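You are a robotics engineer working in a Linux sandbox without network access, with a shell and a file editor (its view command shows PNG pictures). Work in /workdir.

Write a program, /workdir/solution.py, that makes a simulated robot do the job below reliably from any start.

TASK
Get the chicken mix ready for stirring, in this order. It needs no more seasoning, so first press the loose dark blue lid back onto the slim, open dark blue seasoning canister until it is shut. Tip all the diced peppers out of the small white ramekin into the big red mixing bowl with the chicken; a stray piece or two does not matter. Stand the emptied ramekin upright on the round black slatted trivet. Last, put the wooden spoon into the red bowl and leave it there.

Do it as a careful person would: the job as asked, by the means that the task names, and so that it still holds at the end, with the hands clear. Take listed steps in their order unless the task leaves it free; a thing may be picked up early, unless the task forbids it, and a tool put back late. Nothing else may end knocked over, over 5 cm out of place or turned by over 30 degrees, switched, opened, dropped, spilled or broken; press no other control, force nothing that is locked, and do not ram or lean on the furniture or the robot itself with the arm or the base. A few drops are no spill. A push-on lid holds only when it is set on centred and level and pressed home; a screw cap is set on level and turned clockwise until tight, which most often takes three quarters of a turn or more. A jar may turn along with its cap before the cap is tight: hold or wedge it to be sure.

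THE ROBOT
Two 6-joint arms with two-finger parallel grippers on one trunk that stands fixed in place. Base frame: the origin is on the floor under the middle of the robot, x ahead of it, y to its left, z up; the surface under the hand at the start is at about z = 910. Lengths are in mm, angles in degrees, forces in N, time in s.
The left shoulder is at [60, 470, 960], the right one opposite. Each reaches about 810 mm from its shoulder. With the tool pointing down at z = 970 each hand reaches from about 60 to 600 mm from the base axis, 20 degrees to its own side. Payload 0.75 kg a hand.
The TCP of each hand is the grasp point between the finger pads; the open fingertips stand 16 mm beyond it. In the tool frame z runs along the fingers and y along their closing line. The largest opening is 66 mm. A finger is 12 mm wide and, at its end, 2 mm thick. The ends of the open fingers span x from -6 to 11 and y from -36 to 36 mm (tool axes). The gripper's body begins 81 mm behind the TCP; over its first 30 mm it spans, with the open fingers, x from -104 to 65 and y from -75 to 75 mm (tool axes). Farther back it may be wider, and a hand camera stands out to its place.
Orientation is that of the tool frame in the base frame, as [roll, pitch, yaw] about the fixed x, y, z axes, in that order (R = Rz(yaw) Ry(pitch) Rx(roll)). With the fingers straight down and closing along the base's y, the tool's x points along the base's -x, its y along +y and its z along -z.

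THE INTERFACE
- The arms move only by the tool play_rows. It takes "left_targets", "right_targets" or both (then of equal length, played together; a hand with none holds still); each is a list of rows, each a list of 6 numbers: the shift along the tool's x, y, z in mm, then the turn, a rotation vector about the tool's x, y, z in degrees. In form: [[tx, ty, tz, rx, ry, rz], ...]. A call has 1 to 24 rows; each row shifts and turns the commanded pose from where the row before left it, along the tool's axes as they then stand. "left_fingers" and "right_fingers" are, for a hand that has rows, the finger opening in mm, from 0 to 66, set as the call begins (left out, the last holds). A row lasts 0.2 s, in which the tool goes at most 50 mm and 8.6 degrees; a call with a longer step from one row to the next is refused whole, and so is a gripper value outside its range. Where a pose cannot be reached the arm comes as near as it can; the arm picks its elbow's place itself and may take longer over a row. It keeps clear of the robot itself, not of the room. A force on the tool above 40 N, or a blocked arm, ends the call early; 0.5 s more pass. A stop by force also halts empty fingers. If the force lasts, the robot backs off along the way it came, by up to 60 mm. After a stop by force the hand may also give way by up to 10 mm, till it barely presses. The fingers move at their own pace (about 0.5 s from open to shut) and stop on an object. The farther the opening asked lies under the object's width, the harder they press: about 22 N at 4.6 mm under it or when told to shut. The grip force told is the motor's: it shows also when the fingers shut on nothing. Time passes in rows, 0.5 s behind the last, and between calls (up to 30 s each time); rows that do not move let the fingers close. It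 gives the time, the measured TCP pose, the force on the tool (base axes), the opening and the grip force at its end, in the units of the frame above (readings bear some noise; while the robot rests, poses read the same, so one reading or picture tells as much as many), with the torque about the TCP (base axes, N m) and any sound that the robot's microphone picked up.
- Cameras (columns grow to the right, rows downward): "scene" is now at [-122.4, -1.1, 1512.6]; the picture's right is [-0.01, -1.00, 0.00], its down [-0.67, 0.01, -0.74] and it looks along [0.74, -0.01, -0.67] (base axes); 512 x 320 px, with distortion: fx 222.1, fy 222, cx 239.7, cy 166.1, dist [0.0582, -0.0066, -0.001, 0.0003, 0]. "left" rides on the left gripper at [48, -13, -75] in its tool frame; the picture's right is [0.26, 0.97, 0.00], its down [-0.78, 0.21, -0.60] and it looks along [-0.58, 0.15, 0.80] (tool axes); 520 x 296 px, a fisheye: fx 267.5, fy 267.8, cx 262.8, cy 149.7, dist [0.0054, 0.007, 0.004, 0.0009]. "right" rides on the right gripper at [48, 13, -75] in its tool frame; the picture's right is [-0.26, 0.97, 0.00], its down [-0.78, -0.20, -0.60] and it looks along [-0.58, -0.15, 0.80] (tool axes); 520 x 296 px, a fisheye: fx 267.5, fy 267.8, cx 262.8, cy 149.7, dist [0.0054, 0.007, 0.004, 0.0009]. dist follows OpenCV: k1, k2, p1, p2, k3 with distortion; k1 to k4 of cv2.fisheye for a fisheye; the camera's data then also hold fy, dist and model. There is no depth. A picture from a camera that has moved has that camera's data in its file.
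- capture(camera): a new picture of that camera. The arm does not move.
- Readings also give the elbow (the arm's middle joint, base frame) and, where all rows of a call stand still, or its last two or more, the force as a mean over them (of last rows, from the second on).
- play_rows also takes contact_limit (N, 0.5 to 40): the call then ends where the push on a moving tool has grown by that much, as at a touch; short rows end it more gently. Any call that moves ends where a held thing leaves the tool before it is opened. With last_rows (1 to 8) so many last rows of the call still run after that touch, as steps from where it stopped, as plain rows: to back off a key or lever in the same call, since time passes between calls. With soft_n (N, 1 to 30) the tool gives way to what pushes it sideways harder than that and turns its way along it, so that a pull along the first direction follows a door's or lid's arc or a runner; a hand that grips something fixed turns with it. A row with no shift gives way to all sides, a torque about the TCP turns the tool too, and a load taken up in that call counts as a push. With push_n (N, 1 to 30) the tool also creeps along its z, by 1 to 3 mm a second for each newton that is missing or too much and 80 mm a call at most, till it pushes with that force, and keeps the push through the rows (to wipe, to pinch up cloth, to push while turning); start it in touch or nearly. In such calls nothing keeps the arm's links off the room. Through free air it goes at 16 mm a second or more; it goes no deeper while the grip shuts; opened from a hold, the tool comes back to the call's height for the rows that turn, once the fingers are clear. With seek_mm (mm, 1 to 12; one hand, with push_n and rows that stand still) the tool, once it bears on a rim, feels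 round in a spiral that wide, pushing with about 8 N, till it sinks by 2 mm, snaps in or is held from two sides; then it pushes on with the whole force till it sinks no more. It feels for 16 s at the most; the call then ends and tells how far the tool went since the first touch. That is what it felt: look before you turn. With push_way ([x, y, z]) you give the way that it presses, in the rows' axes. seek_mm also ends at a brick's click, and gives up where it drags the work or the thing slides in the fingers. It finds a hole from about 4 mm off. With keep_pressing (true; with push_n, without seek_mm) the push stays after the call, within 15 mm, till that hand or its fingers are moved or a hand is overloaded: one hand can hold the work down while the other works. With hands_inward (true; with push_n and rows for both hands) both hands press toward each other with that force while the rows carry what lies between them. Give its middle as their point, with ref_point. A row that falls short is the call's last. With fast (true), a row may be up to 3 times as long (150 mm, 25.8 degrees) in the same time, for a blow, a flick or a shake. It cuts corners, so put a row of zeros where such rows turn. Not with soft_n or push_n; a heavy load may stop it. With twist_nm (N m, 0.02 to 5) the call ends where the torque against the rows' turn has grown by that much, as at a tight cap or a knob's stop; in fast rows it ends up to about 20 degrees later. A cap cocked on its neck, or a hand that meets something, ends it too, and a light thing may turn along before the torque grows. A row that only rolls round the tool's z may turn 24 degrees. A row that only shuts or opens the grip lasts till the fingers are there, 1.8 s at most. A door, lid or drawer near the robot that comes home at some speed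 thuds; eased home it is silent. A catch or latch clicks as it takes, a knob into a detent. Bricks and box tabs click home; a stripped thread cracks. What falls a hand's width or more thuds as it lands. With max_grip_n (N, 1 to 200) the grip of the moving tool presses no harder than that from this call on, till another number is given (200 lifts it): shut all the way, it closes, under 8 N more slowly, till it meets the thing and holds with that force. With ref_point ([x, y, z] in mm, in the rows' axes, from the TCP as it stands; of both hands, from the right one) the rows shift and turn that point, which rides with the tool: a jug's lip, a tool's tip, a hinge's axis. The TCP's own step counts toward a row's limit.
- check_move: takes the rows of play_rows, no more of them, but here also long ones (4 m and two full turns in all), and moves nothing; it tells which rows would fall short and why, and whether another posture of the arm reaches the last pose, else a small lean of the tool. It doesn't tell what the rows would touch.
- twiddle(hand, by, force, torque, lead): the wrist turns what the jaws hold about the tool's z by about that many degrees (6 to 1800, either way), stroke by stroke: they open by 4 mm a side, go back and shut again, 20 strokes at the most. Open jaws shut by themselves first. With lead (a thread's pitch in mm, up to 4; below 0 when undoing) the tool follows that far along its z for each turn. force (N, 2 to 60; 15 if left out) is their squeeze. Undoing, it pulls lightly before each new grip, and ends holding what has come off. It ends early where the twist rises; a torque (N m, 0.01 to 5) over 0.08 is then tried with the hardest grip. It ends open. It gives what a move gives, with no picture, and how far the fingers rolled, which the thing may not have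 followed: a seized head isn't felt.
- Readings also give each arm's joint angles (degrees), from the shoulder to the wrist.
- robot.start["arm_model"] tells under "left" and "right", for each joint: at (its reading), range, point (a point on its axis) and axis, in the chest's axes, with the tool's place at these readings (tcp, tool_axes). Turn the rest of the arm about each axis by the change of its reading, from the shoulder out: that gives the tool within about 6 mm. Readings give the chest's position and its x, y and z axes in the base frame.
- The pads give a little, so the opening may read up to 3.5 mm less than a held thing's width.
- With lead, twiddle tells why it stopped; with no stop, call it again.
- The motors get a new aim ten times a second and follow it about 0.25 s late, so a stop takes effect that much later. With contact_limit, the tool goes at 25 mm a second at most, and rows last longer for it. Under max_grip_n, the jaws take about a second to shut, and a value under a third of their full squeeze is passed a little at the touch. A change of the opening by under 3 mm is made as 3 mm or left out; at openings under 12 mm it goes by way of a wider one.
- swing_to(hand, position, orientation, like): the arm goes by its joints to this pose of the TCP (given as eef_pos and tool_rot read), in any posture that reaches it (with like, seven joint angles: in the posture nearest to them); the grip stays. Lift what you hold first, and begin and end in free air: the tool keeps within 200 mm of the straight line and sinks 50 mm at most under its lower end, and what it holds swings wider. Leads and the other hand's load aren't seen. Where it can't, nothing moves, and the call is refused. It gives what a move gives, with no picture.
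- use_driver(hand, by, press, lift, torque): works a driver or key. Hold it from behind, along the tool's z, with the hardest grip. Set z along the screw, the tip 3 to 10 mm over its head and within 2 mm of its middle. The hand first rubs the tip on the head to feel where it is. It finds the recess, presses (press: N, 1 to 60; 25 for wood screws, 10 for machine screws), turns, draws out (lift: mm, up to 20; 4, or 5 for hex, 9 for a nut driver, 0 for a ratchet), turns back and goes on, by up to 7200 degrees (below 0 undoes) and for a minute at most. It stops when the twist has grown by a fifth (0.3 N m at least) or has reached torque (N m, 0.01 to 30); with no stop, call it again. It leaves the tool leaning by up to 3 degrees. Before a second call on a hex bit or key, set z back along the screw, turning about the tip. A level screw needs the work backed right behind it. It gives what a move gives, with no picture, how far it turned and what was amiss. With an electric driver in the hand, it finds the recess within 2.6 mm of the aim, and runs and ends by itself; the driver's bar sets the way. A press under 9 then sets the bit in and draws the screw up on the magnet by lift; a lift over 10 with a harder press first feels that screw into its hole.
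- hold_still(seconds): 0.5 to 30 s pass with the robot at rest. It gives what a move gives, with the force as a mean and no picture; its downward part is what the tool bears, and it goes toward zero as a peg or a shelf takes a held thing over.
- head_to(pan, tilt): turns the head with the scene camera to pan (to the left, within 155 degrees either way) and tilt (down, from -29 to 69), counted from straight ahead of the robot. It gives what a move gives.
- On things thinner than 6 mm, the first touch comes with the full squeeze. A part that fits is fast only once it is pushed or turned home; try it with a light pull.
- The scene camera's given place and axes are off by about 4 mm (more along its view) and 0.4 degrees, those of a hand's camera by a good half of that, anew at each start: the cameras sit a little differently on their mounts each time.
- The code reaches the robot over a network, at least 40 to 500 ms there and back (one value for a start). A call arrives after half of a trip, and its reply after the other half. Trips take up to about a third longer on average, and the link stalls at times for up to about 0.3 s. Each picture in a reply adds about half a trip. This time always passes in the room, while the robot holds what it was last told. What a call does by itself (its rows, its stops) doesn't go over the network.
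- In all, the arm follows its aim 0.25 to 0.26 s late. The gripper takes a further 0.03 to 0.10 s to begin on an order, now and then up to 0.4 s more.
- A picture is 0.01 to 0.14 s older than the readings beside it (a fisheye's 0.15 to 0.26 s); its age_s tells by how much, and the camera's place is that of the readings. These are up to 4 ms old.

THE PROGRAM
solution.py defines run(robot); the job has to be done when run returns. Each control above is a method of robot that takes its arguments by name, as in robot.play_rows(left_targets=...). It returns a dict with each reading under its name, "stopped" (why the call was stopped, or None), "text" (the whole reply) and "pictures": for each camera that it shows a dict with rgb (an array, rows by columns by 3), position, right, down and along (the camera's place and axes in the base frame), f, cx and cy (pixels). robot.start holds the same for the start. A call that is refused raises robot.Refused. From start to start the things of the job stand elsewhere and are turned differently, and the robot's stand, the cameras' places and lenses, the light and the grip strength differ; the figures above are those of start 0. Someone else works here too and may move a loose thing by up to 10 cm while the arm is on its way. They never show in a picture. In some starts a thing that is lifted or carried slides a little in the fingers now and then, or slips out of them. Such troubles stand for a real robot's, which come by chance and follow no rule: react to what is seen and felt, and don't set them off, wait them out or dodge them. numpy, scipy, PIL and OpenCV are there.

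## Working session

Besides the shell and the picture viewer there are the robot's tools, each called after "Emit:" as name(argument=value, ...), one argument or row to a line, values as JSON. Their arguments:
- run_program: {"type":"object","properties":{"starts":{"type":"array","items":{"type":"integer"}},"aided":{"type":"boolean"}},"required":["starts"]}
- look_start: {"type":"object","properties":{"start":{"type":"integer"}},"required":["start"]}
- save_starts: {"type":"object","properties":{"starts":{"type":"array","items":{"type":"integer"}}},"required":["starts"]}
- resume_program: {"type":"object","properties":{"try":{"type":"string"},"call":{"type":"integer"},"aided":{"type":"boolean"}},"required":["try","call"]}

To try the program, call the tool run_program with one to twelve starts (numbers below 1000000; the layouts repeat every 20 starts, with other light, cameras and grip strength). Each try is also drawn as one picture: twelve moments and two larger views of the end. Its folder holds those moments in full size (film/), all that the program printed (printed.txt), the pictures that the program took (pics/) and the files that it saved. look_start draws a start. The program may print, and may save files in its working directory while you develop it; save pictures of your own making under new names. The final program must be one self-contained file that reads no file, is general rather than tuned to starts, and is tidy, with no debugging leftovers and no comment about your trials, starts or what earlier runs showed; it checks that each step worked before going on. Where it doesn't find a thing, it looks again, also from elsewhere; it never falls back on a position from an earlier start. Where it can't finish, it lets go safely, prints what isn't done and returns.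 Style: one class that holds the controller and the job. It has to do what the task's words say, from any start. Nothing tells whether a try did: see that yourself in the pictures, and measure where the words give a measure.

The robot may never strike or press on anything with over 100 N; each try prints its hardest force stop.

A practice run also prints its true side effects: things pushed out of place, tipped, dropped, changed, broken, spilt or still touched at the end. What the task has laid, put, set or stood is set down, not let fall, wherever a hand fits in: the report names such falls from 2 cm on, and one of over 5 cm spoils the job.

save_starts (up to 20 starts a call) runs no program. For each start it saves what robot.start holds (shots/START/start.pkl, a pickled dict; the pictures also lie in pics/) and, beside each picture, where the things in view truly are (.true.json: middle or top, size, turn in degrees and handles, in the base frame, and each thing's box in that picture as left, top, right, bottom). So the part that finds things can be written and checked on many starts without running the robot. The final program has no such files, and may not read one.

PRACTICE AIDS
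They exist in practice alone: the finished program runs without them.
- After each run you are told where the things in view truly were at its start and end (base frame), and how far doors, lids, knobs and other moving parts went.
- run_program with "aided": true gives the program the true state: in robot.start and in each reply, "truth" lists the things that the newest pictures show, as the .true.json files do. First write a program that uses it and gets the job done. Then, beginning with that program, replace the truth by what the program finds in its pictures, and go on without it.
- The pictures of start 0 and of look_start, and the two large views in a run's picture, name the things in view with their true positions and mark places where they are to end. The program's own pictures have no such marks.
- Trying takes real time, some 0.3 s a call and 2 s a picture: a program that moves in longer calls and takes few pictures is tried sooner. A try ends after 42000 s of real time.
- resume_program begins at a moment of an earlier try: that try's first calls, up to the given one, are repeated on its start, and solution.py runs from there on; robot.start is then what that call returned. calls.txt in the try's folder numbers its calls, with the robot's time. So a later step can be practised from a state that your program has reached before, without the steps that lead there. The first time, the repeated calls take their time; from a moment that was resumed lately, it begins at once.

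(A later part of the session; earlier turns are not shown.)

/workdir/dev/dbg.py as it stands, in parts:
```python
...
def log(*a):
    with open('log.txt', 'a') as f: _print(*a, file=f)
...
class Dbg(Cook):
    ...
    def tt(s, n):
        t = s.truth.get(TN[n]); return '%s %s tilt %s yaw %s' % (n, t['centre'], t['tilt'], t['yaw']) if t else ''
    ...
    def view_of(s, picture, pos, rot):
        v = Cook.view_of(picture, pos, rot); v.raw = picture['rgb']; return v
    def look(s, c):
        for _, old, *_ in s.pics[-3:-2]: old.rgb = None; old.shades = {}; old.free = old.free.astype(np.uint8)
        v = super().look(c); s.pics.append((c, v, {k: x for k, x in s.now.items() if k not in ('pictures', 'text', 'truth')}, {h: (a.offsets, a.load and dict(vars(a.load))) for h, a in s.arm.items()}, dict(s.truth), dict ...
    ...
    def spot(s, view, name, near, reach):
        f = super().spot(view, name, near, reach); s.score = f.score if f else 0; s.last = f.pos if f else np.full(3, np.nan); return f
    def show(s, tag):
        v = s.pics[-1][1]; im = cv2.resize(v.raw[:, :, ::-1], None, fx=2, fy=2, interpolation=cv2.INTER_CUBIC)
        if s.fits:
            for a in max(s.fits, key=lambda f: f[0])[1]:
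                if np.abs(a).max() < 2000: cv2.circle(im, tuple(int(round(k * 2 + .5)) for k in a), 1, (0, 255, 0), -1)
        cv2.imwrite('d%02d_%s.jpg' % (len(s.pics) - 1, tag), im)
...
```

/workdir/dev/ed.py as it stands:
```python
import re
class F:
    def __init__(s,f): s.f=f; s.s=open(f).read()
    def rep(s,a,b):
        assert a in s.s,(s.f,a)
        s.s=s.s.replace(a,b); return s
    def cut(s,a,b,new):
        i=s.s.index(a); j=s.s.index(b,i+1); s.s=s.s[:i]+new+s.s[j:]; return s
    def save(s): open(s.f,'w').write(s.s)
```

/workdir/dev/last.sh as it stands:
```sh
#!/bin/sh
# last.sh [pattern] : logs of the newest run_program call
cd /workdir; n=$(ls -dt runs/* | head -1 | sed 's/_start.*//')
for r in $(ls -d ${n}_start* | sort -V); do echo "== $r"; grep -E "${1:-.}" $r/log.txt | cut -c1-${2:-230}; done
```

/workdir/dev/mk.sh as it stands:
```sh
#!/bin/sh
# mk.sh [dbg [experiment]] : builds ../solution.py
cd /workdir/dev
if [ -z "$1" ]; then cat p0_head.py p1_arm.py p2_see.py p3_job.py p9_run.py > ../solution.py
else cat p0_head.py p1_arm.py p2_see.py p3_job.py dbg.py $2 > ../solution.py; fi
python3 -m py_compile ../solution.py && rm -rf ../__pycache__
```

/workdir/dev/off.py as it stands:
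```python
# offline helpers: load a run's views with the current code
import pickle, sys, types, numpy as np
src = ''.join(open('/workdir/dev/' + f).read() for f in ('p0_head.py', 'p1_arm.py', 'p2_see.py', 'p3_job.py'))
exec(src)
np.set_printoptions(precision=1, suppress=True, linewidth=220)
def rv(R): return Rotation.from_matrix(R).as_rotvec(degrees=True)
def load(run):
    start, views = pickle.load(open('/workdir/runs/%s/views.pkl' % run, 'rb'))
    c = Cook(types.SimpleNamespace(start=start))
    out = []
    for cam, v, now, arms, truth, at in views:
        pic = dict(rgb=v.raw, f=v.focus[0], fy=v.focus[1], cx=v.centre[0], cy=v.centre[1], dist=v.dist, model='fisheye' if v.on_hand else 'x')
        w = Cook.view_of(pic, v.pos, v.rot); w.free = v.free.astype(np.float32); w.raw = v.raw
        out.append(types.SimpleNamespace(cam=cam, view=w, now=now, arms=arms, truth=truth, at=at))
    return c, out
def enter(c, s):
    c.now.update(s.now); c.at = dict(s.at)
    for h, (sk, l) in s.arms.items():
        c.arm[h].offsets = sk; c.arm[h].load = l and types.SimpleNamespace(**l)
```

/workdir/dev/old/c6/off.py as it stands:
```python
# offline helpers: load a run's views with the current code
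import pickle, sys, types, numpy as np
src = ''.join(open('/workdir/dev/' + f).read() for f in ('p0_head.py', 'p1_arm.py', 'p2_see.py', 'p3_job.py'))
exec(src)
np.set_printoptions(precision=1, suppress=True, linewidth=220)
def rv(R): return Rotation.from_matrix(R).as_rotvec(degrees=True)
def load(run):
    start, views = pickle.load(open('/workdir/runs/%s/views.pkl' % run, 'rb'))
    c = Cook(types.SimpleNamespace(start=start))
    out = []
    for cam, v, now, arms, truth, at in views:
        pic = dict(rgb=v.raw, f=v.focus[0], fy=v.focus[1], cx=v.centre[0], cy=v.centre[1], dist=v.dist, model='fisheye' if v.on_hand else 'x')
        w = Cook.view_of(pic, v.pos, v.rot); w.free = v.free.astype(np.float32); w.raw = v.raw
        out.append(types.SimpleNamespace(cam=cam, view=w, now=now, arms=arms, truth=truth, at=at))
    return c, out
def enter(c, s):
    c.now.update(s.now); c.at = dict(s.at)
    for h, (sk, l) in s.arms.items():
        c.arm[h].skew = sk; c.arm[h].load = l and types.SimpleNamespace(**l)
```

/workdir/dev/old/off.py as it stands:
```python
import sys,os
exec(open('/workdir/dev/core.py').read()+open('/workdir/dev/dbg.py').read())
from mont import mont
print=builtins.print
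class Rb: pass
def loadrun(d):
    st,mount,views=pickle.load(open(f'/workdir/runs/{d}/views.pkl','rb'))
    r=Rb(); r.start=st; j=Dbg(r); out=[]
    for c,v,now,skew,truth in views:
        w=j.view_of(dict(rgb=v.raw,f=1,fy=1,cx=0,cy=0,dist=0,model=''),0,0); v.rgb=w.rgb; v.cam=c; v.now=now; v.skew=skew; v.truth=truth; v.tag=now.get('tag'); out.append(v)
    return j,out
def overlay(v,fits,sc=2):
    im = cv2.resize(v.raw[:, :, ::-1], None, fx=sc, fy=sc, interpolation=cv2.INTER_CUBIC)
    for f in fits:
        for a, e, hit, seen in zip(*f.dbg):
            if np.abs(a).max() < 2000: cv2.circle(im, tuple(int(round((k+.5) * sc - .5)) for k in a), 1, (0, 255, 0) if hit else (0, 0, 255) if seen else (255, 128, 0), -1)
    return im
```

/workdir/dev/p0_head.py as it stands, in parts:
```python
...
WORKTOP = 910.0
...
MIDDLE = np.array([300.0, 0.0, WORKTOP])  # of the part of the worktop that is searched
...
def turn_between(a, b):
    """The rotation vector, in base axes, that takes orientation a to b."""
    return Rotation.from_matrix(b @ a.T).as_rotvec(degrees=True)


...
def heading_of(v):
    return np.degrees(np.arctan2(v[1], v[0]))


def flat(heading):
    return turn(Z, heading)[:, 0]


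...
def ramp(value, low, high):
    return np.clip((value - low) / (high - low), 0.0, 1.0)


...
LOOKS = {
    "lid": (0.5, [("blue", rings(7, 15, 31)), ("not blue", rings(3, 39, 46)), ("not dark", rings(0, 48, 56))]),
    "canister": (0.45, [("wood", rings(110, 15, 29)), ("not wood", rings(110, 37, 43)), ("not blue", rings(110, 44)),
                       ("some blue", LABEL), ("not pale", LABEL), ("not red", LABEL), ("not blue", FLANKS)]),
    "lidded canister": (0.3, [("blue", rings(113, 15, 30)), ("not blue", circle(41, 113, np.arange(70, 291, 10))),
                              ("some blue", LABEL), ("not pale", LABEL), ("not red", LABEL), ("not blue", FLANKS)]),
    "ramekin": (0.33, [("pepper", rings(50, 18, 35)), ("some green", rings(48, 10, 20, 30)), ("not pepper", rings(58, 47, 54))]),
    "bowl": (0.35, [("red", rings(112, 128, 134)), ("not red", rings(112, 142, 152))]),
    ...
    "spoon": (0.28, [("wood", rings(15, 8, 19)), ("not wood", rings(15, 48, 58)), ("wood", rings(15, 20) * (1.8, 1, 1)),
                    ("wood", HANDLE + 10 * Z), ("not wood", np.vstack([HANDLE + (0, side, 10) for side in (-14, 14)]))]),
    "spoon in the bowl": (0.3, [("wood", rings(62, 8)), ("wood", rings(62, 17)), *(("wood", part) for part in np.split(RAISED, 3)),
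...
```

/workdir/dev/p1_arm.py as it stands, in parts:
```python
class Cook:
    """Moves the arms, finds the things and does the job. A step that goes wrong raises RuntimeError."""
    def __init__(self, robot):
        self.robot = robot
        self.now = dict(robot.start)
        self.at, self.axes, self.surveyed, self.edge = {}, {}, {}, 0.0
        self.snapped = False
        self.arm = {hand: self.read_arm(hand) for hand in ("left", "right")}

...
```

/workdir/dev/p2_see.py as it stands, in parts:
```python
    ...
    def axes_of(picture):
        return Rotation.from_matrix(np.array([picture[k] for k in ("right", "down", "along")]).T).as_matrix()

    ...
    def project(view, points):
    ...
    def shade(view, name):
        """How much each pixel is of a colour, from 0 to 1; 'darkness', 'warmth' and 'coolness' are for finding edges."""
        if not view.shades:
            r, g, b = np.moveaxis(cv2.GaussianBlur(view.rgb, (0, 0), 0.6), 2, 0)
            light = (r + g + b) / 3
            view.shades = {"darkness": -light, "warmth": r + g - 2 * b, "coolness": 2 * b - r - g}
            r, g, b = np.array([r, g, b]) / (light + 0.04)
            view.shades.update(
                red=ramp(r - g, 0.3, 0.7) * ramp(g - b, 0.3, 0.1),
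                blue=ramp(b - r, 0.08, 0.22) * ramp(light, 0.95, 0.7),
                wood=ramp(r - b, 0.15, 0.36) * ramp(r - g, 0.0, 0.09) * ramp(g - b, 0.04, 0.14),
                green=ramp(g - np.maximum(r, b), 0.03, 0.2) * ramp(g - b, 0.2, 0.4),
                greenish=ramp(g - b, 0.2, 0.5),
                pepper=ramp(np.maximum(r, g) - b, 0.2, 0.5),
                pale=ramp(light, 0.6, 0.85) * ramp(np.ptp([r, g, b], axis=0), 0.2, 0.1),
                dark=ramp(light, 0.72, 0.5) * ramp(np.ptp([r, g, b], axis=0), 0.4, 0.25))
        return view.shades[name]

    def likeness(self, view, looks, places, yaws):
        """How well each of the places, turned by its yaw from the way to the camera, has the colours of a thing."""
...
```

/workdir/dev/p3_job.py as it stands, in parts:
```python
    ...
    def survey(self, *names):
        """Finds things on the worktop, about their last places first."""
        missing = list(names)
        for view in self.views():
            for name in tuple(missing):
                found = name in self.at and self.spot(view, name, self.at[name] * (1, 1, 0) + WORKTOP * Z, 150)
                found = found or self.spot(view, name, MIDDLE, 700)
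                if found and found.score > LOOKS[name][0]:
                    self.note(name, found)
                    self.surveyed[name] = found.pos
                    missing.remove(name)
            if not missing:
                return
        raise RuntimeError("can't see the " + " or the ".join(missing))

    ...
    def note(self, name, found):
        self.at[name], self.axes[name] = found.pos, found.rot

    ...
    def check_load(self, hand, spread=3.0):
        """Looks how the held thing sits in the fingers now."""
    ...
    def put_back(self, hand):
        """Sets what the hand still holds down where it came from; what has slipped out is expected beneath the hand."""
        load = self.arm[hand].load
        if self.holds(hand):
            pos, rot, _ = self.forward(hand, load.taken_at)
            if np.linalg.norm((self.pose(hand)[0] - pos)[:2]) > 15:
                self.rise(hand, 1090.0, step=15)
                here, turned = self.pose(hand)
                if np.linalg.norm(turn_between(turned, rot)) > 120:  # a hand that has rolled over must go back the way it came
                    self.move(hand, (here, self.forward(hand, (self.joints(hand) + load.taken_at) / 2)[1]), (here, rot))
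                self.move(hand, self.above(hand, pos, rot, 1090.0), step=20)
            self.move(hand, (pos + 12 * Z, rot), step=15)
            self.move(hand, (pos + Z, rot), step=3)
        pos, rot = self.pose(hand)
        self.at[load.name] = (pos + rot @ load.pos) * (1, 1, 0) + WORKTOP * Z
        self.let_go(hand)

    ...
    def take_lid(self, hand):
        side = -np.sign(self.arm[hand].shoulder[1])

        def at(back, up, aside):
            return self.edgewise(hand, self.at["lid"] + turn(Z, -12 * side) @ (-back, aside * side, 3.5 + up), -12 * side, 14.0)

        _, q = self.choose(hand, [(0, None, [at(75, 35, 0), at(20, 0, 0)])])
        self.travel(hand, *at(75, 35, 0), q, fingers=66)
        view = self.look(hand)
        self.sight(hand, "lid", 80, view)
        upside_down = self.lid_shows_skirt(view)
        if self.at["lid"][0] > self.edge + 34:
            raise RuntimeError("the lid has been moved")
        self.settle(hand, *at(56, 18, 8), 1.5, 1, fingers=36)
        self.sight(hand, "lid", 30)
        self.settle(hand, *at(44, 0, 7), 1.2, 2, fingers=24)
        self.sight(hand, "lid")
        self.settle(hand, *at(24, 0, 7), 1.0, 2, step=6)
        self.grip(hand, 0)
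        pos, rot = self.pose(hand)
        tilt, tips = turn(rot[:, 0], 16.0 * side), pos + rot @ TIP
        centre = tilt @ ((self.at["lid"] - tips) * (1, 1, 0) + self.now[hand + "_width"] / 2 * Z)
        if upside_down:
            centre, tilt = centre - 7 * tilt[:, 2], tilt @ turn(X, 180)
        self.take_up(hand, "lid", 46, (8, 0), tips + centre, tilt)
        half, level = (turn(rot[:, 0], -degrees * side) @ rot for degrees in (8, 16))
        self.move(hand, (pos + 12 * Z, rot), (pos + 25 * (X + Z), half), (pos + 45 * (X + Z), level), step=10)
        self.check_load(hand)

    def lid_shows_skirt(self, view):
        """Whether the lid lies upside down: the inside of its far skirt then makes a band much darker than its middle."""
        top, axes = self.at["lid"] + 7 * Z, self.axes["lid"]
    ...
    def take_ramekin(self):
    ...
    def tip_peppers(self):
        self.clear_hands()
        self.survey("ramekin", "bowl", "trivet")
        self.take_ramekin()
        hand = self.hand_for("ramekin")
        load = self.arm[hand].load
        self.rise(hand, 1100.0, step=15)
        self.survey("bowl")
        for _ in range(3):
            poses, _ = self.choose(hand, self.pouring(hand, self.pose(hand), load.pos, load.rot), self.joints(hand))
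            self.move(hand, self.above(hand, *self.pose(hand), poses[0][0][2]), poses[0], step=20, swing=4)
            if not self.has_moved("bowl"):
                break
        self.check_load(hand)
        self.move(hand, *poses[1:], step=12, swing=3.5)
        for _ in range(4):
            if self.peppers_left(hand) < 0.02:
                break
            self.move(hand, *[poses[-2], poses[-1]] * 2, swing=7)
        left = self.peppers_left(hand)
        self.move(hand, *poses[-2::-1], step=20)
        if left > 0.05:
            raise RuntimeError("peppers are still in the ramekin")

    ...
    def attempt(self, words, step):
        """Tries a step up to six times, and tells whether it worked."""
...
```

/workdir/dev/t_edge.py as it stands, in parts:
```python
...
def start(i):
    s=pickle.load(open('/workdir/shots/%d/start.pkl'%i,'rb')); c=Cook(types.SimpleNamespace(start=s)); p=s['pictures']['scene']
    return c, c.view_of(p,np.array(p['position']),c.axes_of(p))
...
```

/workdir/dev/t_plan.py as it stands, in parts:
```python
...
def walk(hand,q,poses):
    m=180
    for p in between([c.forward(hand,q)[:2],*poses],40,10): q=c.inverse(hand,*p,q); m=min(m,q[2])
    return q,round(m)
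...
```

```bash
cd /workdir/dev; cat > t_weak.py <<'EOF'
exec(open('off.py').read())
import glob, json
for k in LOOKS: LOOKS[k]=(0.0,LOOKS[k][1])
ims=[]
for name,tn,ns in (('ramekin','ramekin',(217,15,221,36,212,0)),('spoon','wooden spoon',(235,15,221,56,234,0))):
  row=[]
  for n in ns:
    st=pickle.load(open('/workdir/shots/%d/start.pkl'%n,'rb')); p=st['pictures']['scene']; c=Cook.__new__(Cook)
    T=json.load(open(glob.glob('/workdir/shots/%d/**/*scene*.true.json'%n,recursive=True)[0])); T=T if isinstance(T,list) else next(v for v in T.values() if isinstance(v,list)); T={t['name']:t for t in T}
    v=c.view_of(p,np.array(p['position']),c.axes_of(p)); at=np.array(T[tn]['centre'],float)*(1,1,0)+WORKTOP*Z
    f=c.spot(v,name,at,140); yaw=np.array([heading_of(f.rot[:,0])-heading_of(v.pos-f.pos)])
    print(name,n,'%.2f'%f.score,*['%s %.2f,'%(l[0],c.likeness(v,[l],f.pos[None],yaw)[0]) for l in LOOKS[name][1]])
    x,y=c.project(v,at+30*Z).astype(int); w=20 if name=='ramekin' else 45
    row.append(cv2.resize(p['rgb'][y-w:y+w,x-w:x+w,::-1],(240,240),interpolation=cv2.INTER_CUBIC))
  ims.append(np.hstack(row))
cv2.imwrite('m.png',np.vstack(ims))
EOF
python3 t_weak.py
```

```text
ramekin 217 0.25 pepper 0.71, some green 0.36, not pepper 0.99,
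ramekin 15 0.35 pepper 0.69, some green 0.51, not pepper 1.00,
ramekin 221 0.37 pepper 0.75, some green 0.52, not pepper 0.96,
ramekin 36 0.39 pepper 0.66, some green 0.58, not pepper 1.00,
ramekin 212 0.39 pepper 0.71, some green 0.55, not pepper 0.99,
ramekin 0 0.58 pepper 0.76, some green 0.78, not pepper 0.99,
spoon 235 0.27 wood 1.00, not wood 0.70, wood 1.00, wood 0.92, not wood 0.42,
spoon 15 0.29 wood 1.00, not wood 0.82, wood 1.00, wood 0.80, not wood 0.45,
spoon 221 0.29 wood 1.00, not wood 0.80, wood 1.00, wood 0.70, not wood 0.51,
spoon 56 0.30 wood 1.00, not wood 0.83, wood 0.99, wood 0.74, not wood 0.49,
spoon 234 0.30 wood 1.00, not wood 0.75, wood 1.00, wood 0.75, not wood 0.54,
spoon 0 0.39 wood 1.00, not wood 0.88, wood 1.00, wood 0.81, not wood 0.54,
```

View /workdir/dev/m.png

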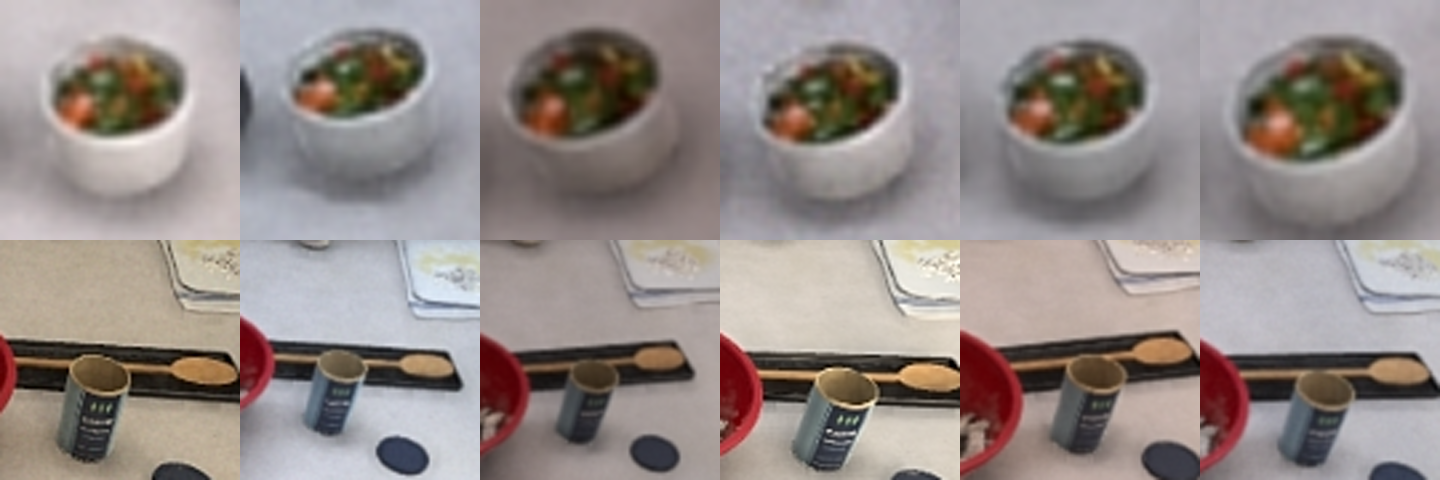

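```bash
cd /workdir/dev; cp p0_head.py p2_see.py p3_job.py old/c10/; python3 - <<'EOF'
from ed import *
F('p2_see.py').rep("green=ramp(g - np.maximum(r, b), 0.03, 0.2)","green=ramp(g - np.maximum(r, b), -0.04, 0.12)").save()
F('p0_head.py').rep("for side in (-14, 14)]","for side in (-22, 22)]").save()
EOF
cat > t_false2.py <<'EOF'
exec(open('off.py').read())
import glob, os, json
TN = {'ramekin': 'ramekin', 'spoon': 'wooden spoon'}
for k in LOOKS: LOOKS[k]=(0.0,LOOKS[k][1])
R={k:[] for k in TN}; c=Cook.__new__(Cook)
def views():
    for n in (217,15,221,36,212,252,235,56,234,237,35,0,2,5,14,17):
        st=pickle.load(open('/workdir/shots/%d/start.pkl'%n,'rb')); p=st['pictures']['scene']
        T=json.load(open(glob.glob('/workdir/shots/%d/**/*scene*.true.json'%n,recursive=True)[0])); T=T if isinstance(T,list) else next(v for v in T.values() if isinstance(v,list))
        yield n,c.view_of(p,np.array(p['position']),c.axes_of(p)),{t['name']:t for t in T},TN
    for run in ('064_start65','064_start74','064_start75','064_start76','064_start77','064_start79','066_start95','066_start67','066_start68','066_start70'):
        _,V=load(run); s=[s for s in V if s.cam=='scene' and s.truth['ramekin']['centre'][2]>950][1]
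        yield run,s.view,s.truth,{'spoon':'wooden spoon'}
for n,v,T,names in views():
    for k,t in names.items():
        at=np.array(T[t]['centre'],float)*(1,1,0)+WORKTOP*Z
        if k=='spoon': at=at+108.5*flat(T[t]['yaw'])
        f=c.spot(v,k,MIDDLE,700); best=0; where=(0,0)
        for x,y in product((300,500,700,900),(-600,-400,-200,0,200,400,600)):
            g=c.spot(v,k,np.array([x,y,WORKTOP]),100)
            if g and np.linalg.norm(g.pos-at)>(45 if k!='spoon' else 270) and g.score>best: best=g.score; where=g.pos[:2]
        R[k].append((f.score,np.linalg.norm(f.pos-at),best,*where))
for k,r in R.items():
    r=np.array(r); print(k,'\n true',*['%.2f'%x for x in r[:,0]],'\n err',*['%.0f'%x for x in r[:,1]],'\n false',*['%.2f@%d,%d'%tuple(x[2:]) for x in r[np.argsort(-r[:,2])[:6]]])
EOF
time python3 t_false2.py
```

```text
ramekin 
 true 0.41 0.55 0.55 0.68 0.61 0.62 0.83 0.82 0.82 0.79 0.78 0.78 0.74 0.79 0.81 0.82 
 err 8 20 12 6 2 4 13 9 15 13 14 7 15 7 7 5 
 false 0.17@380,99 0.17@608,107 0.16@615,115 0.16@664,54 0.16@613,71 0.16@631,118
spoon 
 true 0.44 0.54 0.47 0.48 0.60 0.52 0.43 0.50 0.44 0.44 0.60 0.61 0.66 0.59 0.60 0.55 0.54 0.39 0.42 0.45 0.35 0.61 0.44 0.38 0.47 0.46 
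 err 11 23 25 12 9 2 19 15 43 16 20 6 16 17 4 6 3 13 7 15 14 12 14 12 17 4 
 false 0.25@791,-684 0.24@403,223 0.23@506,325 0.22@765,-698 0.21@391,206 0.20@504,297
real	4m59.367s
user	4m47.290s
sys	0m12.000s
```

```bash
cd /workdir/dev; python3 - <<'EOF'
from ed import *
F('p0_head.py').rep('"ramekin": (0.33,','"ramekin": (0.28,').save()
F('p3_job.py').rep('''                if found and found.score > LOOKS[name][0]:
                    self.note(name, found)
                    self.surveyed[name] = found.pos
''','''                if found and (found.score > 0.8 or not view.on_hand):  # from close by, the real thing is unmistakable
                    self.surveyed[name] = found.pos = found.pos * (1, 1, 0) + WORKTOP * Z
                    self.note(name, found)
''').save()
EOF
cat > e15.py <<'EOF'
class E(Resumed, Dbg):
    """the first sighting of the canister fails, so that the rolled-over hand has to put the lid back"""
    origin = '056_start20'; failed = False
    def sight(s, hand, name, *a):
        if name == 'canister' and not s.failed: s.failed = True; raise RuntimeError('test')
        return super().sight(hand, name, *a)
    def let_go(s, hand):
        n = s.arm[hand].load.name; s.look(hand); a = s.tt(n); super().let_go(hand); s.look(hand); s.show('letgo'); log('LETGO', a, '->', s.tt(n))
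    def run(s):
        log(s.attempt('shut', s.shut_canister))
EXP = E
EOF
./mk.sh dbg e15.py
```

```text
(no output)
```

Emit:
resume_program(
  try="056_start20",
  call=99,
  aided=true,
)

```text
start 20: the program ran to its end; ended at 373 s after 146 calls; force stops 0; side effects: none; picture: runs/071_start20/film.png
truly, at the start (base frame, mm): seasoning canister middle [400.0, -280.0, 965.0], turned -90.0 degrees; ramekin middle [360.0, 190.0, 939.0], turned -90.0 degrees; mixing bowl middle [400.0, -50.0, 966.0], turned -90.0 degrees; trivet middle [340.0, 360.0, 919.0], turned -90.0 degrees; wooden spoon middle [537.0, -345.0, 922.0], turned -89.0 degrees; canister lid middle [340.0, -380.0, 914.0], turned -90.0 degrees; spoon rest middle [537.0, -335.0, 917.0], turned -89.0 degrees; top worktop unit drawer middle [458.0, 370.0, 780.0], slid to 0.0 (shut 0.0, open 475.0)
truly, at the end (base frame, mm): seasoning canister middle [401.0, -282.0, 965.0], turned -87.0 degrees; ramekin middle [360.0, 190.0, 939.0], turned -90.0 degrees; mixing bowl middle [400.0, -50.0, 966.0], turned -90.0 degrees; trivet middle [340.0, 360.0, 919.0], turned -90.0 degrees; wooden spoon middle [537.0, -345.0, 922.0], turned -89.0 degrees; canister lid middle [401.0, -282.0, 1018.0], turned -110.0 degrees; spoon rest middle [537.0, -335.0, 917.0], turned -89.0 degrees; top worktop unit drawer middle [458.0, 370.0, 780.0], slid to 0.0 (shut 0.0, open 475.0)
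truly, parts that move: top worktop unit drawer slides from 0 (shut) to 475 (open) mm: 0 at the start, 0 to 0 on the way, 0 at the end; left pan cupboard door turns from 0 (shut) to 108 (open) degrees: 0 at the start, 0 to 0 on the way, 0 at the end
could not shut: test
```

```bash
cd /workdir; dev/last.sh 'sight.*canister|load|LETGO|PRINT|upside|LID|STOP|miss|Error' 200
```

```text
== runs/071_start20
   move miss [3.1 1.  3. ]
 upside down True
 load v11 lid [-4.6  3.7 42.7] tilt [13.6 -6.4] at [ 280.7 -202.9  966.8] w 5.9 g 23.5 match 0.98/7 | true lid [278.0, -199.0, 971.0] tilt 164 yaw 91.0 canister [401.0, -282.0, 965.0] tilt 0 yaw -87.0
 load v12 lid [-6.   4.  43.5] tilt [1.1 0.6] at [ 328.5 -285.8 1098.8] w 5.6 g 23.4 match 0.72/10 | true lid [326.0, -283.0, 1094.0] tilt 1 yaw -112.0 canister [401.0, -282.0, 965.0] tilt 0 yaw -87.0
PRINT could not shut: test
LETGO lid [234.0, -200.0, 917.0] tilt 176 yaw 92.0 -> lid [233.0, -200.0, 914.0] tilt 180 yaw 92.0
 upside down True
 load v21 lid [-4.3  3.5 43.9] tilt [13.6 -5.8] at [ 280.8 -202.1  967.9] w 5.9 g 22.6 match 0.91/7 | true lid [278.0, -199.0, 972.0] tilt 165 yaw 91.0 canister [401.0, -282.0, 965.0] tilt 0 yaw -87.0
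 load v22 lid [-5.9  3.7 44.8] tilt [0.9 0.6] at [ 330.7 -283.9 1099.5] w 5.9 g 23.6 match 0.77/10 | true lid [328.0, -282.0, 1094.0] tilt 1 yaw -113.0 canister [401.0, -282.0, 965.0] tilt 0 yaw -87.0
 sight v22 canister [ 402.5 -286.8  911.1] err [ 1.5 -4.8  1.1] off [-0.4  0.3 -0.2 -1.9  0.9 -0.7] score 0.66 match 0.79/8
 load v23 lid [-5.   4.5 44.9] tilt [-0.9  0.5] at [ 396.2 -286.4 1052.3] w 5.9 g 22.5 match 0.81/10 | true lid [393.0, -282.0, 1049.0] tilt 0 yaw -113.0 canister [401.0, -282.0, 965.0] tilt 0 yaw -87
LETGO lid [389.0, -282.0, 1024.0] tilt 1 yaw -113.0 -> lid [388.0, -282.0, 1022.0] tilt 10 yaw -113.0
LID down v26 c94 shift [13.2 -0.2] err [ 1.3 -7.2 -2.6] match 0.93 score 1.00 lid-can -13,0,57 t10 high 0 can 401,-282
LID nudge v27 err [-12.3  -8.6  -2.2] match 0.98
LID down v28 c108 shift None err [ 1.2 -7.1 -1.2] match 1.00 score 0.79 lid-can 1,2,57 t5 high 243 can 401,-282
   move miss [ 0.1 -0.1 -4.5]
LID high 270.0
LID nudge v31 err [ 2.4 -4.7 -1.2] match 1.00
LID down v32 c129 shift None err [ 1.6 -6.6 -1.2] match 1.00 score 0.89 lid-can 0,0,55 t0 high 180 can 401,-282
LID high None
```

```bash
cd /workdir/dev; python3 - <<'EOF'
from ed import *
F('p3_job.py').rep('''        self.survey("ramekin", "bowl", "trivet")
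        self.take_ramekin()
''','''        self.survey("bowl", "trivet")
        if not self.tipped:  # from afar, the ramekin is known only by its peppers
            self.survey("ramekin")
        self.take_ramekin()
''').rep('''        self.check_load(hand)
        self.move(hand, *poses[1:], step=12, swing=3.5)
''','''        self.check_load(hand)
        self.tipped = True
        self.move(hand, *poses[1:], step=12, swing=3.5)
''').rep("np.linalg.norm(turn_between(turned, rot)) > 120:","np.linalg.norm(turn_between(turned, rot)) > 60:").save()
F('p1_arm.py').rep("        self.snapped = False\n","        self.snapped = self.tipped = False\n").save()
EOF
cat > t_inb2.py <<'EOF'
exec(open('off.py').read())
import glob, os
LOOKS['spoon in the bowl']=(0.0,LOOKS['spoon in the bowl'][1]); A=[];B=[]
for d in sorted(glob.glob('/workdir/runs/0[56]*_start*')):
    run=os.path.basename(d)
    if run<'055' or not os.path.exists(d+'/views.pkl'): continue
    try: c,V=load(run)
    except Exception: continue
    S=[s for s in V if s.cam=='scene' and 'ramekin' in s.truth and s.truth['ramekin']['centre'][2]==957 and s.now['right_eef_pos'][0]<330 and s.now['left_eef_pos'][2]>1140]
    if len(S)<2: continue
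    for s,L in ((S[0],A),(S[-1],B)):
        if (s.truth['wooden spoon']['centre'][2]>990)==(L is B): L.append(c.spot(s.view,'spoon in the bowl',s.at['bowl'],84).score)
print('out',*['%.2f'%x for x in sorted(A)]); print('in',*['%.2f'%x for x in sorted(B)])
EOF
python3 t_inb2.py
cat > e16.py <<'EOF'
class E(Dbg):
    """the pour is broken off half way, and the second one after its end"""
    cuts = 2
    def move(s, hand, *p, **k):
        if k.get('swing') == 3.5 and s.cuts:
            s.cuts -= 1; super().move(hand, *(p[:3] if s.cuts else p), **k); s.look(hand); s.show('cut'); raise RuntimeError('test')
        return super().move(hand, *p, **k)
    def let_go(s, hand):
        n = s.arm[hand].load.name; s.look(hand); a = s.tt(n); super().let_go(hand); s.look(hand); s.show('letgo'); log('LETGO', a, '->', s.tt(n))
    def run(s):
        s.survey('canister'); s.edge = 220.
        log(s.attempt('tip', s.tip_peppers), s.attempt('stand', s.stand_ramekin))
EXP = E
EOF
./mk.sh dbg e16.py
```

```text
out 0.00 0.02 0.02 0.02 0.02 0.02 0.03 0.03 0.03 0.03 0.03 0.03 0.04 0.05 0.05 0.05 0.05 0.05 0.05 0.06 0.06 0.06 0.06 0.07 0.07 0.07 0.07 0.07 0.07 0.07 0.08 0.10 0.12 0.14 0.16 0.17
in 0.65 0.69 0.70 0.71 0.73 0.74 0.75 0.76 0.76 0.76 0.77 0.78 0.80 0.80 0.81 0.81 0.83 0.84 0.84 0.85 0.85 0.86 0.86 0.87 0.89 0.90 0.92 0.93 0.93 0.93 0.93 0.94 0.96 0.97 0.97
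```

Emit:
run_program(
  starts=[72,82],
  aided=true,
)

```text
start 72: the program ran to its end; ended at 234 s after 115 calls; force stops 0; side effects: none; picture: runs/072_start72/film.png
truly, at the start (base frame, mm): seasoning canister middle [400.0, -280.0, 965.0], turned -90.0 degrees; ramekin middle [360.0, 190.0, 939.0], turned -90.0 degrees; mixing bowl middle [400.0, -50.0, 966.0], turned -90.0 degrees; trivet middle [340.0, 360.0, 919.0], turned -90.0 degrees; wooden spoon middle [537.0, -345.0, 922.0], turned -89.0 degrees; canister lid middle [340.0, -380.0, 914.0], turned -90.0 degrees; spoon rest middle [537.0, -335.0, 917.0], turned -89.0 degrees; top worktop unit drawer middle [458.0, 370.0, 780.0], slid to 0.0 (shut 0.0, open 475.0)
truly, at the end (base frame, mm): seasoning canister middle [400.0, -280.0, 965.0], turned -90.0 degrees; ramekin middle [352.0, 355.0, 957.0], turned -94.0 degrees; mixing bowl middle [401.0, -49.0, 966.0], turned -88.0 degrees; trivet middle [340.0, 360.0, 919.0], turned -90.0 degrees; wooden spoon middle [537.0, -345.0, 922.0], turned -89.0 degrees; canister lid middle [340.0, -380.0, 914.0], turned -90.0 degrees; spoon rest middle [537.0, -335.0, 917.0], turned -89.0 degrees; top worktop unit drawer middle [458.0, 370.0, 780.0], slid to 0.0 (shut 0.0, open 475.0)
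truly, parts that move: top worktop unit drawer slides from 0 (shut) to 475 (open) mm: 0 at the start, 0 to 0 on the way, 0 at the end; second worktop unit drawer slides from 0 (shut) to 475 (open) mm: 0 at the start, 0 to 0 on the way, 0 at the end
could not tip: test
could not tip: test

start 82: the program ran to its end; ended at 213 s after 119 calls; force stops 0; side effects: none; picture: runs/072_start82/film.png
truly, at the start (base frame, mm): seasoning canister middle [400.0, -180.0, 965.0], turned -90.0 degrees; ramekin middle [360.0, 290.0, 939.0], turned -90.0 degrees; mixing bowl middle [400.0, 50.0, 966.0], turned -90.0 degrees; trivet middle [340.0, 460.0, 919.0], turned -90.0 degrees; wooden spoon middle [537.0, -245.0, 922.0], turned -89.0 degrees; canister lid middle [340.0, -280.0, 914.0], turned -90.0 degrees; chip bowl middle [580.0, -650.0, 953.0], turned -90.0 degrees; top worktop unit drawer middle [458.0, 470.0, 780.0], slid to 0.0 (shut 0.0, open 475.0); spoon rest middle [537.0, -235.0, 917.0], turned -89.0 degrees
truly, at the end (base frame, mm): seasoning canister middle [400.0, -180.0, 965.0], turned -90.0 degrees; ramekin middle [347.0, 459.0, 957.0], turned -54.0 degrees; mixing bowl middle [400.0, 50.0, 966.0], turned -90.0 degrees; trivet middle [340.0, 460.0, 919.0], turned -90.0 degrees; wooden spoon middle [537.0, -245.0, 922.0], turned -89.0 degrees; canister lid middle [340.0, -280.0, 914.0], turned -90.0 degrees; chip bowl middle [580.0, -650.0, 953.0], turned -90.0 degrees; top worktop unit drawer middle [458.0, 470.0, 780.0], slid to 0.0 (shut 0.0, open 475.0); spoon rest middle [537.0, -235.0, 917.0], turned -89.0 degrees
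truly, parts that move: top worktop unit drawer slides from 0 (shut) to 475 (open) mm: 0 at the start, 0 to 0 on the way, 0 at the end; second worktop unit drawer slides from 0 (shut) to 475 (open) mm: 0 at the start, 0 to 0 on the way, 0 at the end
could not tip: test
could not tip: test
```

```bash
cd /workdir; dev/last.sh 'sight|peppers|LETGO|PRINT|STOP|miss|Error|True|False' 170
```

```text
== runs/072_start72
 sight v3 ramekin [351.8 195.4 910.9] err [-8.2  5.4  0.9] off [-0.8  0.4 -0.1 -1.   2.4 -0.7] score 1.00 match 0.95/3
 sight v4 ramekin [354.5 195.5 909.7] err [-5.5  5.5 -0.3] off [-1.   0.7 -0.4 -0.9  2.7 -0.7] score 1.00 match 1.00/1
   move miss [-1.9  1.5 -6.6]
   move miss [-0.3 -0.2 -6.5]
   move miss [ -1.8   0.3 -11.5]
 moved bowl False [-0.7 -0.1  0. ] score 0.71
   move miss [  1.5  -1.1 -12.2]
PRINT could not tip: test
   move miss [ -0.9  -1.3 -12. ]
   move miss [-1.3 -1.4  4.2]
LETGO ramekin [357.0, 188.0, 943.0] tilt 6 yaw -87.0 -> ramekin [358.0, 186.0, 939.0] tilt 0 yaw -88.0
 sight v13 ramekin [352.7 190.9 911.6] err [-5.3  4.9  1.6] off [-1.   0.7 -0.4 -0.9  2.7 -0.7] score 0.99 match 0.94/1
 sight v14 ramekin [353.  190.8 909.5] err [-5.   4.8 -0.5] off [-1.   0.7 -0.4 -0.9  2.7 -0.7] score 0.86 match 1.00/1
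   move miss [-1.3  1.1 -6.6]
   move miss [-0.2  0.4 -8.3]
   move miss [ -1.8  -0.7 -11.8]
 moved bowl False [ 0.  -0.4  0. ] score 0.70
   move miss [ 0.4 -1.3 -6.9]
PRINT could not tip: test
   move miss [ 1.3 -0.4 -6.9]
LETGO ramekin [358.0, 183.0, 943.0] tilt 6 yaw -88.0 -> ramekin [359.0, 181.0, 939.0] tilt 0 yaw -88.0
 sight v23 ramekin [353.  186.4 911.9] err [-6.   5.4  1.9] off [-1.   0.7 -0.4 -0.9  2.7 -0.7] score 0.21 match 1.00/1
 sight v24 ramekin [353.8 186.  909.8] err [-5.2  5.  -0.2] off [-1.   0.7 -0.4 -0.9  2.7 -0.7] score 0.00 match 0.95/8
   move miss [-1.1  0.5 -4.1]
   move miss [ 1.2  0.8 -4.4]
   move miss [-0.   0.8 -7.7]
 moved bowl False [ 0.  -0.7  0. ] score 0.70
   move miss [ 0.2 -1.6 -7.6]
 peppers 0.000
 peppers 0.000
   move miss [ 0.8 -0.7 -8.5]
 moved trivet False [-1.5 -1.   0. ] score 0.90
   move miss [ 1.8 -0.4  4.1]
LETGO ramekin [352.0, 355.0, 958.0] tilt 1 yaw -94.0 -> ramekin [352.0, 355.0, 957.0] tilt 0 yaw -94.0
 sight v37 ramekin [343.9 360.5 928. ] err [-8.1  5.5 -0. ] off [-1.   0.7 -0.4 -0.9  2.7 -0.7] score 0.00 match 0.90/2
True True
== runs/072_start82
 sight v3 ramekin [357.2 289.3 910.2] err [-2.8 -0.7  0.2] off [-0.9  0.4  0.5  1.3  0.5  0.5] score 1.00 match 0.91/4
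 sight v4 ramekin [356.4 290.6 909.1] err [-3.6  0.6 -0.9] off [-1.4  0.4  0.3  1.6  0.8  0.4] score 0.86 match 1.00/1
   move miss [-2.8  1.7 -5.6]
   move miss [-0.3  0.8 -7. ]
   move miss [-2.1  0.3 -9.8]
 moved bowl False [0.2 0.2 0. ] score 0.71
   move miss [ 0.1 -0.5 -9. ]
PRINT could not tip: test
   move miss [-1.8 -1.6 -9.8]
LETGO ramekin [357.0, 288.0, 941.0] tilt 3 yaw -85.0 -> ramekin [357.0, 287.0, 939.0] tilt 0 yaw -85.0
   move miss [ 2.1 -2.4  3.8]
 sight v13 ramekin [354.2 288.4 911.5] err [-2.8  1.4  1.5] off [-1.4  0.4  0.3  1.6  0.8  0.4] score 0.96 match 0.98/1
 sight v14 ramekin [353.1 288.  909.2] err [-3.9  1.  -0.8] off [-1.4  0.4  0.3  1.6  0.8  0.4] score 0.92 match 0.98/1
   move miss [-1.2  1.1 -4.1]
   move miss [-1.8  0.4 -5.1]
   move miss [-2.9 -0.5 -7.4]
 moved bowl False [0.2 0.  0. ] score 0.70
   move miss [-0.4 -1.4 -4.1]
PRINT could not tip: test
   move miss [-0.8  0.4 -5.2]
   move miss [ 0.7 -2.5  5.2]
LETGO ramekin [360.0, 281.0, 944.0] tilt 9 yaw -84.0 -> ramekin [362.0, 280.0, 939.0] tilt 0 yaw -84.0
 sight v23 ramekin [359.3 282.1 910.6] err [-2.7  2.1  0.6] off [-1.4  0.4  0.3  1.6  0.8  0.4] score 0.25 match 0.99/1
 sight v24 ramekin [357.8 281.4 910.2] err [-4.2  1.4  0.2] off [-1.4  0.4  0.3  1.6  0.8  0.4] score 0.00 match 0.94/1
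   move miss [-1.7  1.4 -3.7]
   move miss [-1.5 -0.8 -6.1]
 moved bowl False [0.1 0.1 0. ] score 0.72
   move miss [-0.8 -2.3 -4.8]
 peppers 0.000
 peppers 0.000
   move miss [-0.6 -1.8 -5.4]
 moved trivet False [-0.1  0.1  0. ] score 0.94
   move miss [ 2.3 -0.8  5.6]
LETGO ramekin [347.0, 459.0, 957.0] tilt 0 yaw -53.0 -> ramekin [347.0, 459.0, 957.0] tilt 0 yaw -54.0
 sight v37 ramekin [342.4 459.6 928.4] err [-4.6  0.6  0.4] off [-1.4  0.4  0.3  1.6  0.8  0.4] score 0.00 match 1.00/1
True True
```

```bash
cd /workdir/dev; cp p*.py old/c10/; ./mk.sh; cd ..; wc solution.py; awk '{ if (length($0) > 140) c++ } END { print c+0, "lines over 140" }' solution.py; grep -nE 'open\(|truth|pickle|log\(|imwrite|TODO|debug' solution.py; python3 - <<'EOF'
import ast,re
src=open('/workdir/solution.py').read(); t=ast.parse(src)
names=[n.name for n in ast.walk(t) if isinstance(n,ast.FunctionDef)]+[x.id for n in t.body if isinstance(n,ast.Assign) for x in ast.walk(n.targets[0]) if isinstance(x,ast.Name)]
print('unused:',[n for n in names if len(re.findall(r'\b%s\b'%n,src))<2])
for f in ast.walk(t):
    if isinstance(f,ast.FunctionDef):
        st={n.id for n in ast.walk(f) if isinstance(n,ast.Name) and isinstance(n.ctx,ast.Store)}|{a.arg for a in f.args.args}
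        ld={n.id for n in ast.walk(f) if isinstance(n,ast.Name) and isinstance(n.ctx,ast.Load)}
        u=st-ld-{'_','self'}
        if u: print(f.name,u)
EOF
tail -25 solution.py
```

```text
 1256  8557 69050 solution.py
4 lines over 140
799:        rise = gaussian_filter1d(np.median(np.log(light + 0.02), axis=1), 2.0, order=1)
unused: ['__init__']
                    self.park(hand)
                    break
                except RuntimeError as trouble:
                    print("while clearing the %s hand: %s" % (hand, trouble))

    def attempt(self, words, step):
        """Tries a step up to six times, and tells whether it worked."""
        for _ in range(6):
            try:
                step()
                return True
            except RuntimeError as trouble:
                print("could not %s: %s" % (words, trouble))
                self.clear_hands()
        return False

    def run(self):
        steps = [("shut the canister", self.shut_canister), ("tip the peppers into the bowl", self.tip_peppers),
                 ("stand the ramekin on the trivet", self.stand_ramekin), ("put the spoon into the bowl", self.lay_spoon)]
        while steps and self.attempt(*steps[0]):
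            steps.pop(0)
        self.clear_hands()
        print("not done: " + "; ".join(words for words, _ in steps) if steps else "done")
def run(robot):
    Cook(robot).run()
```

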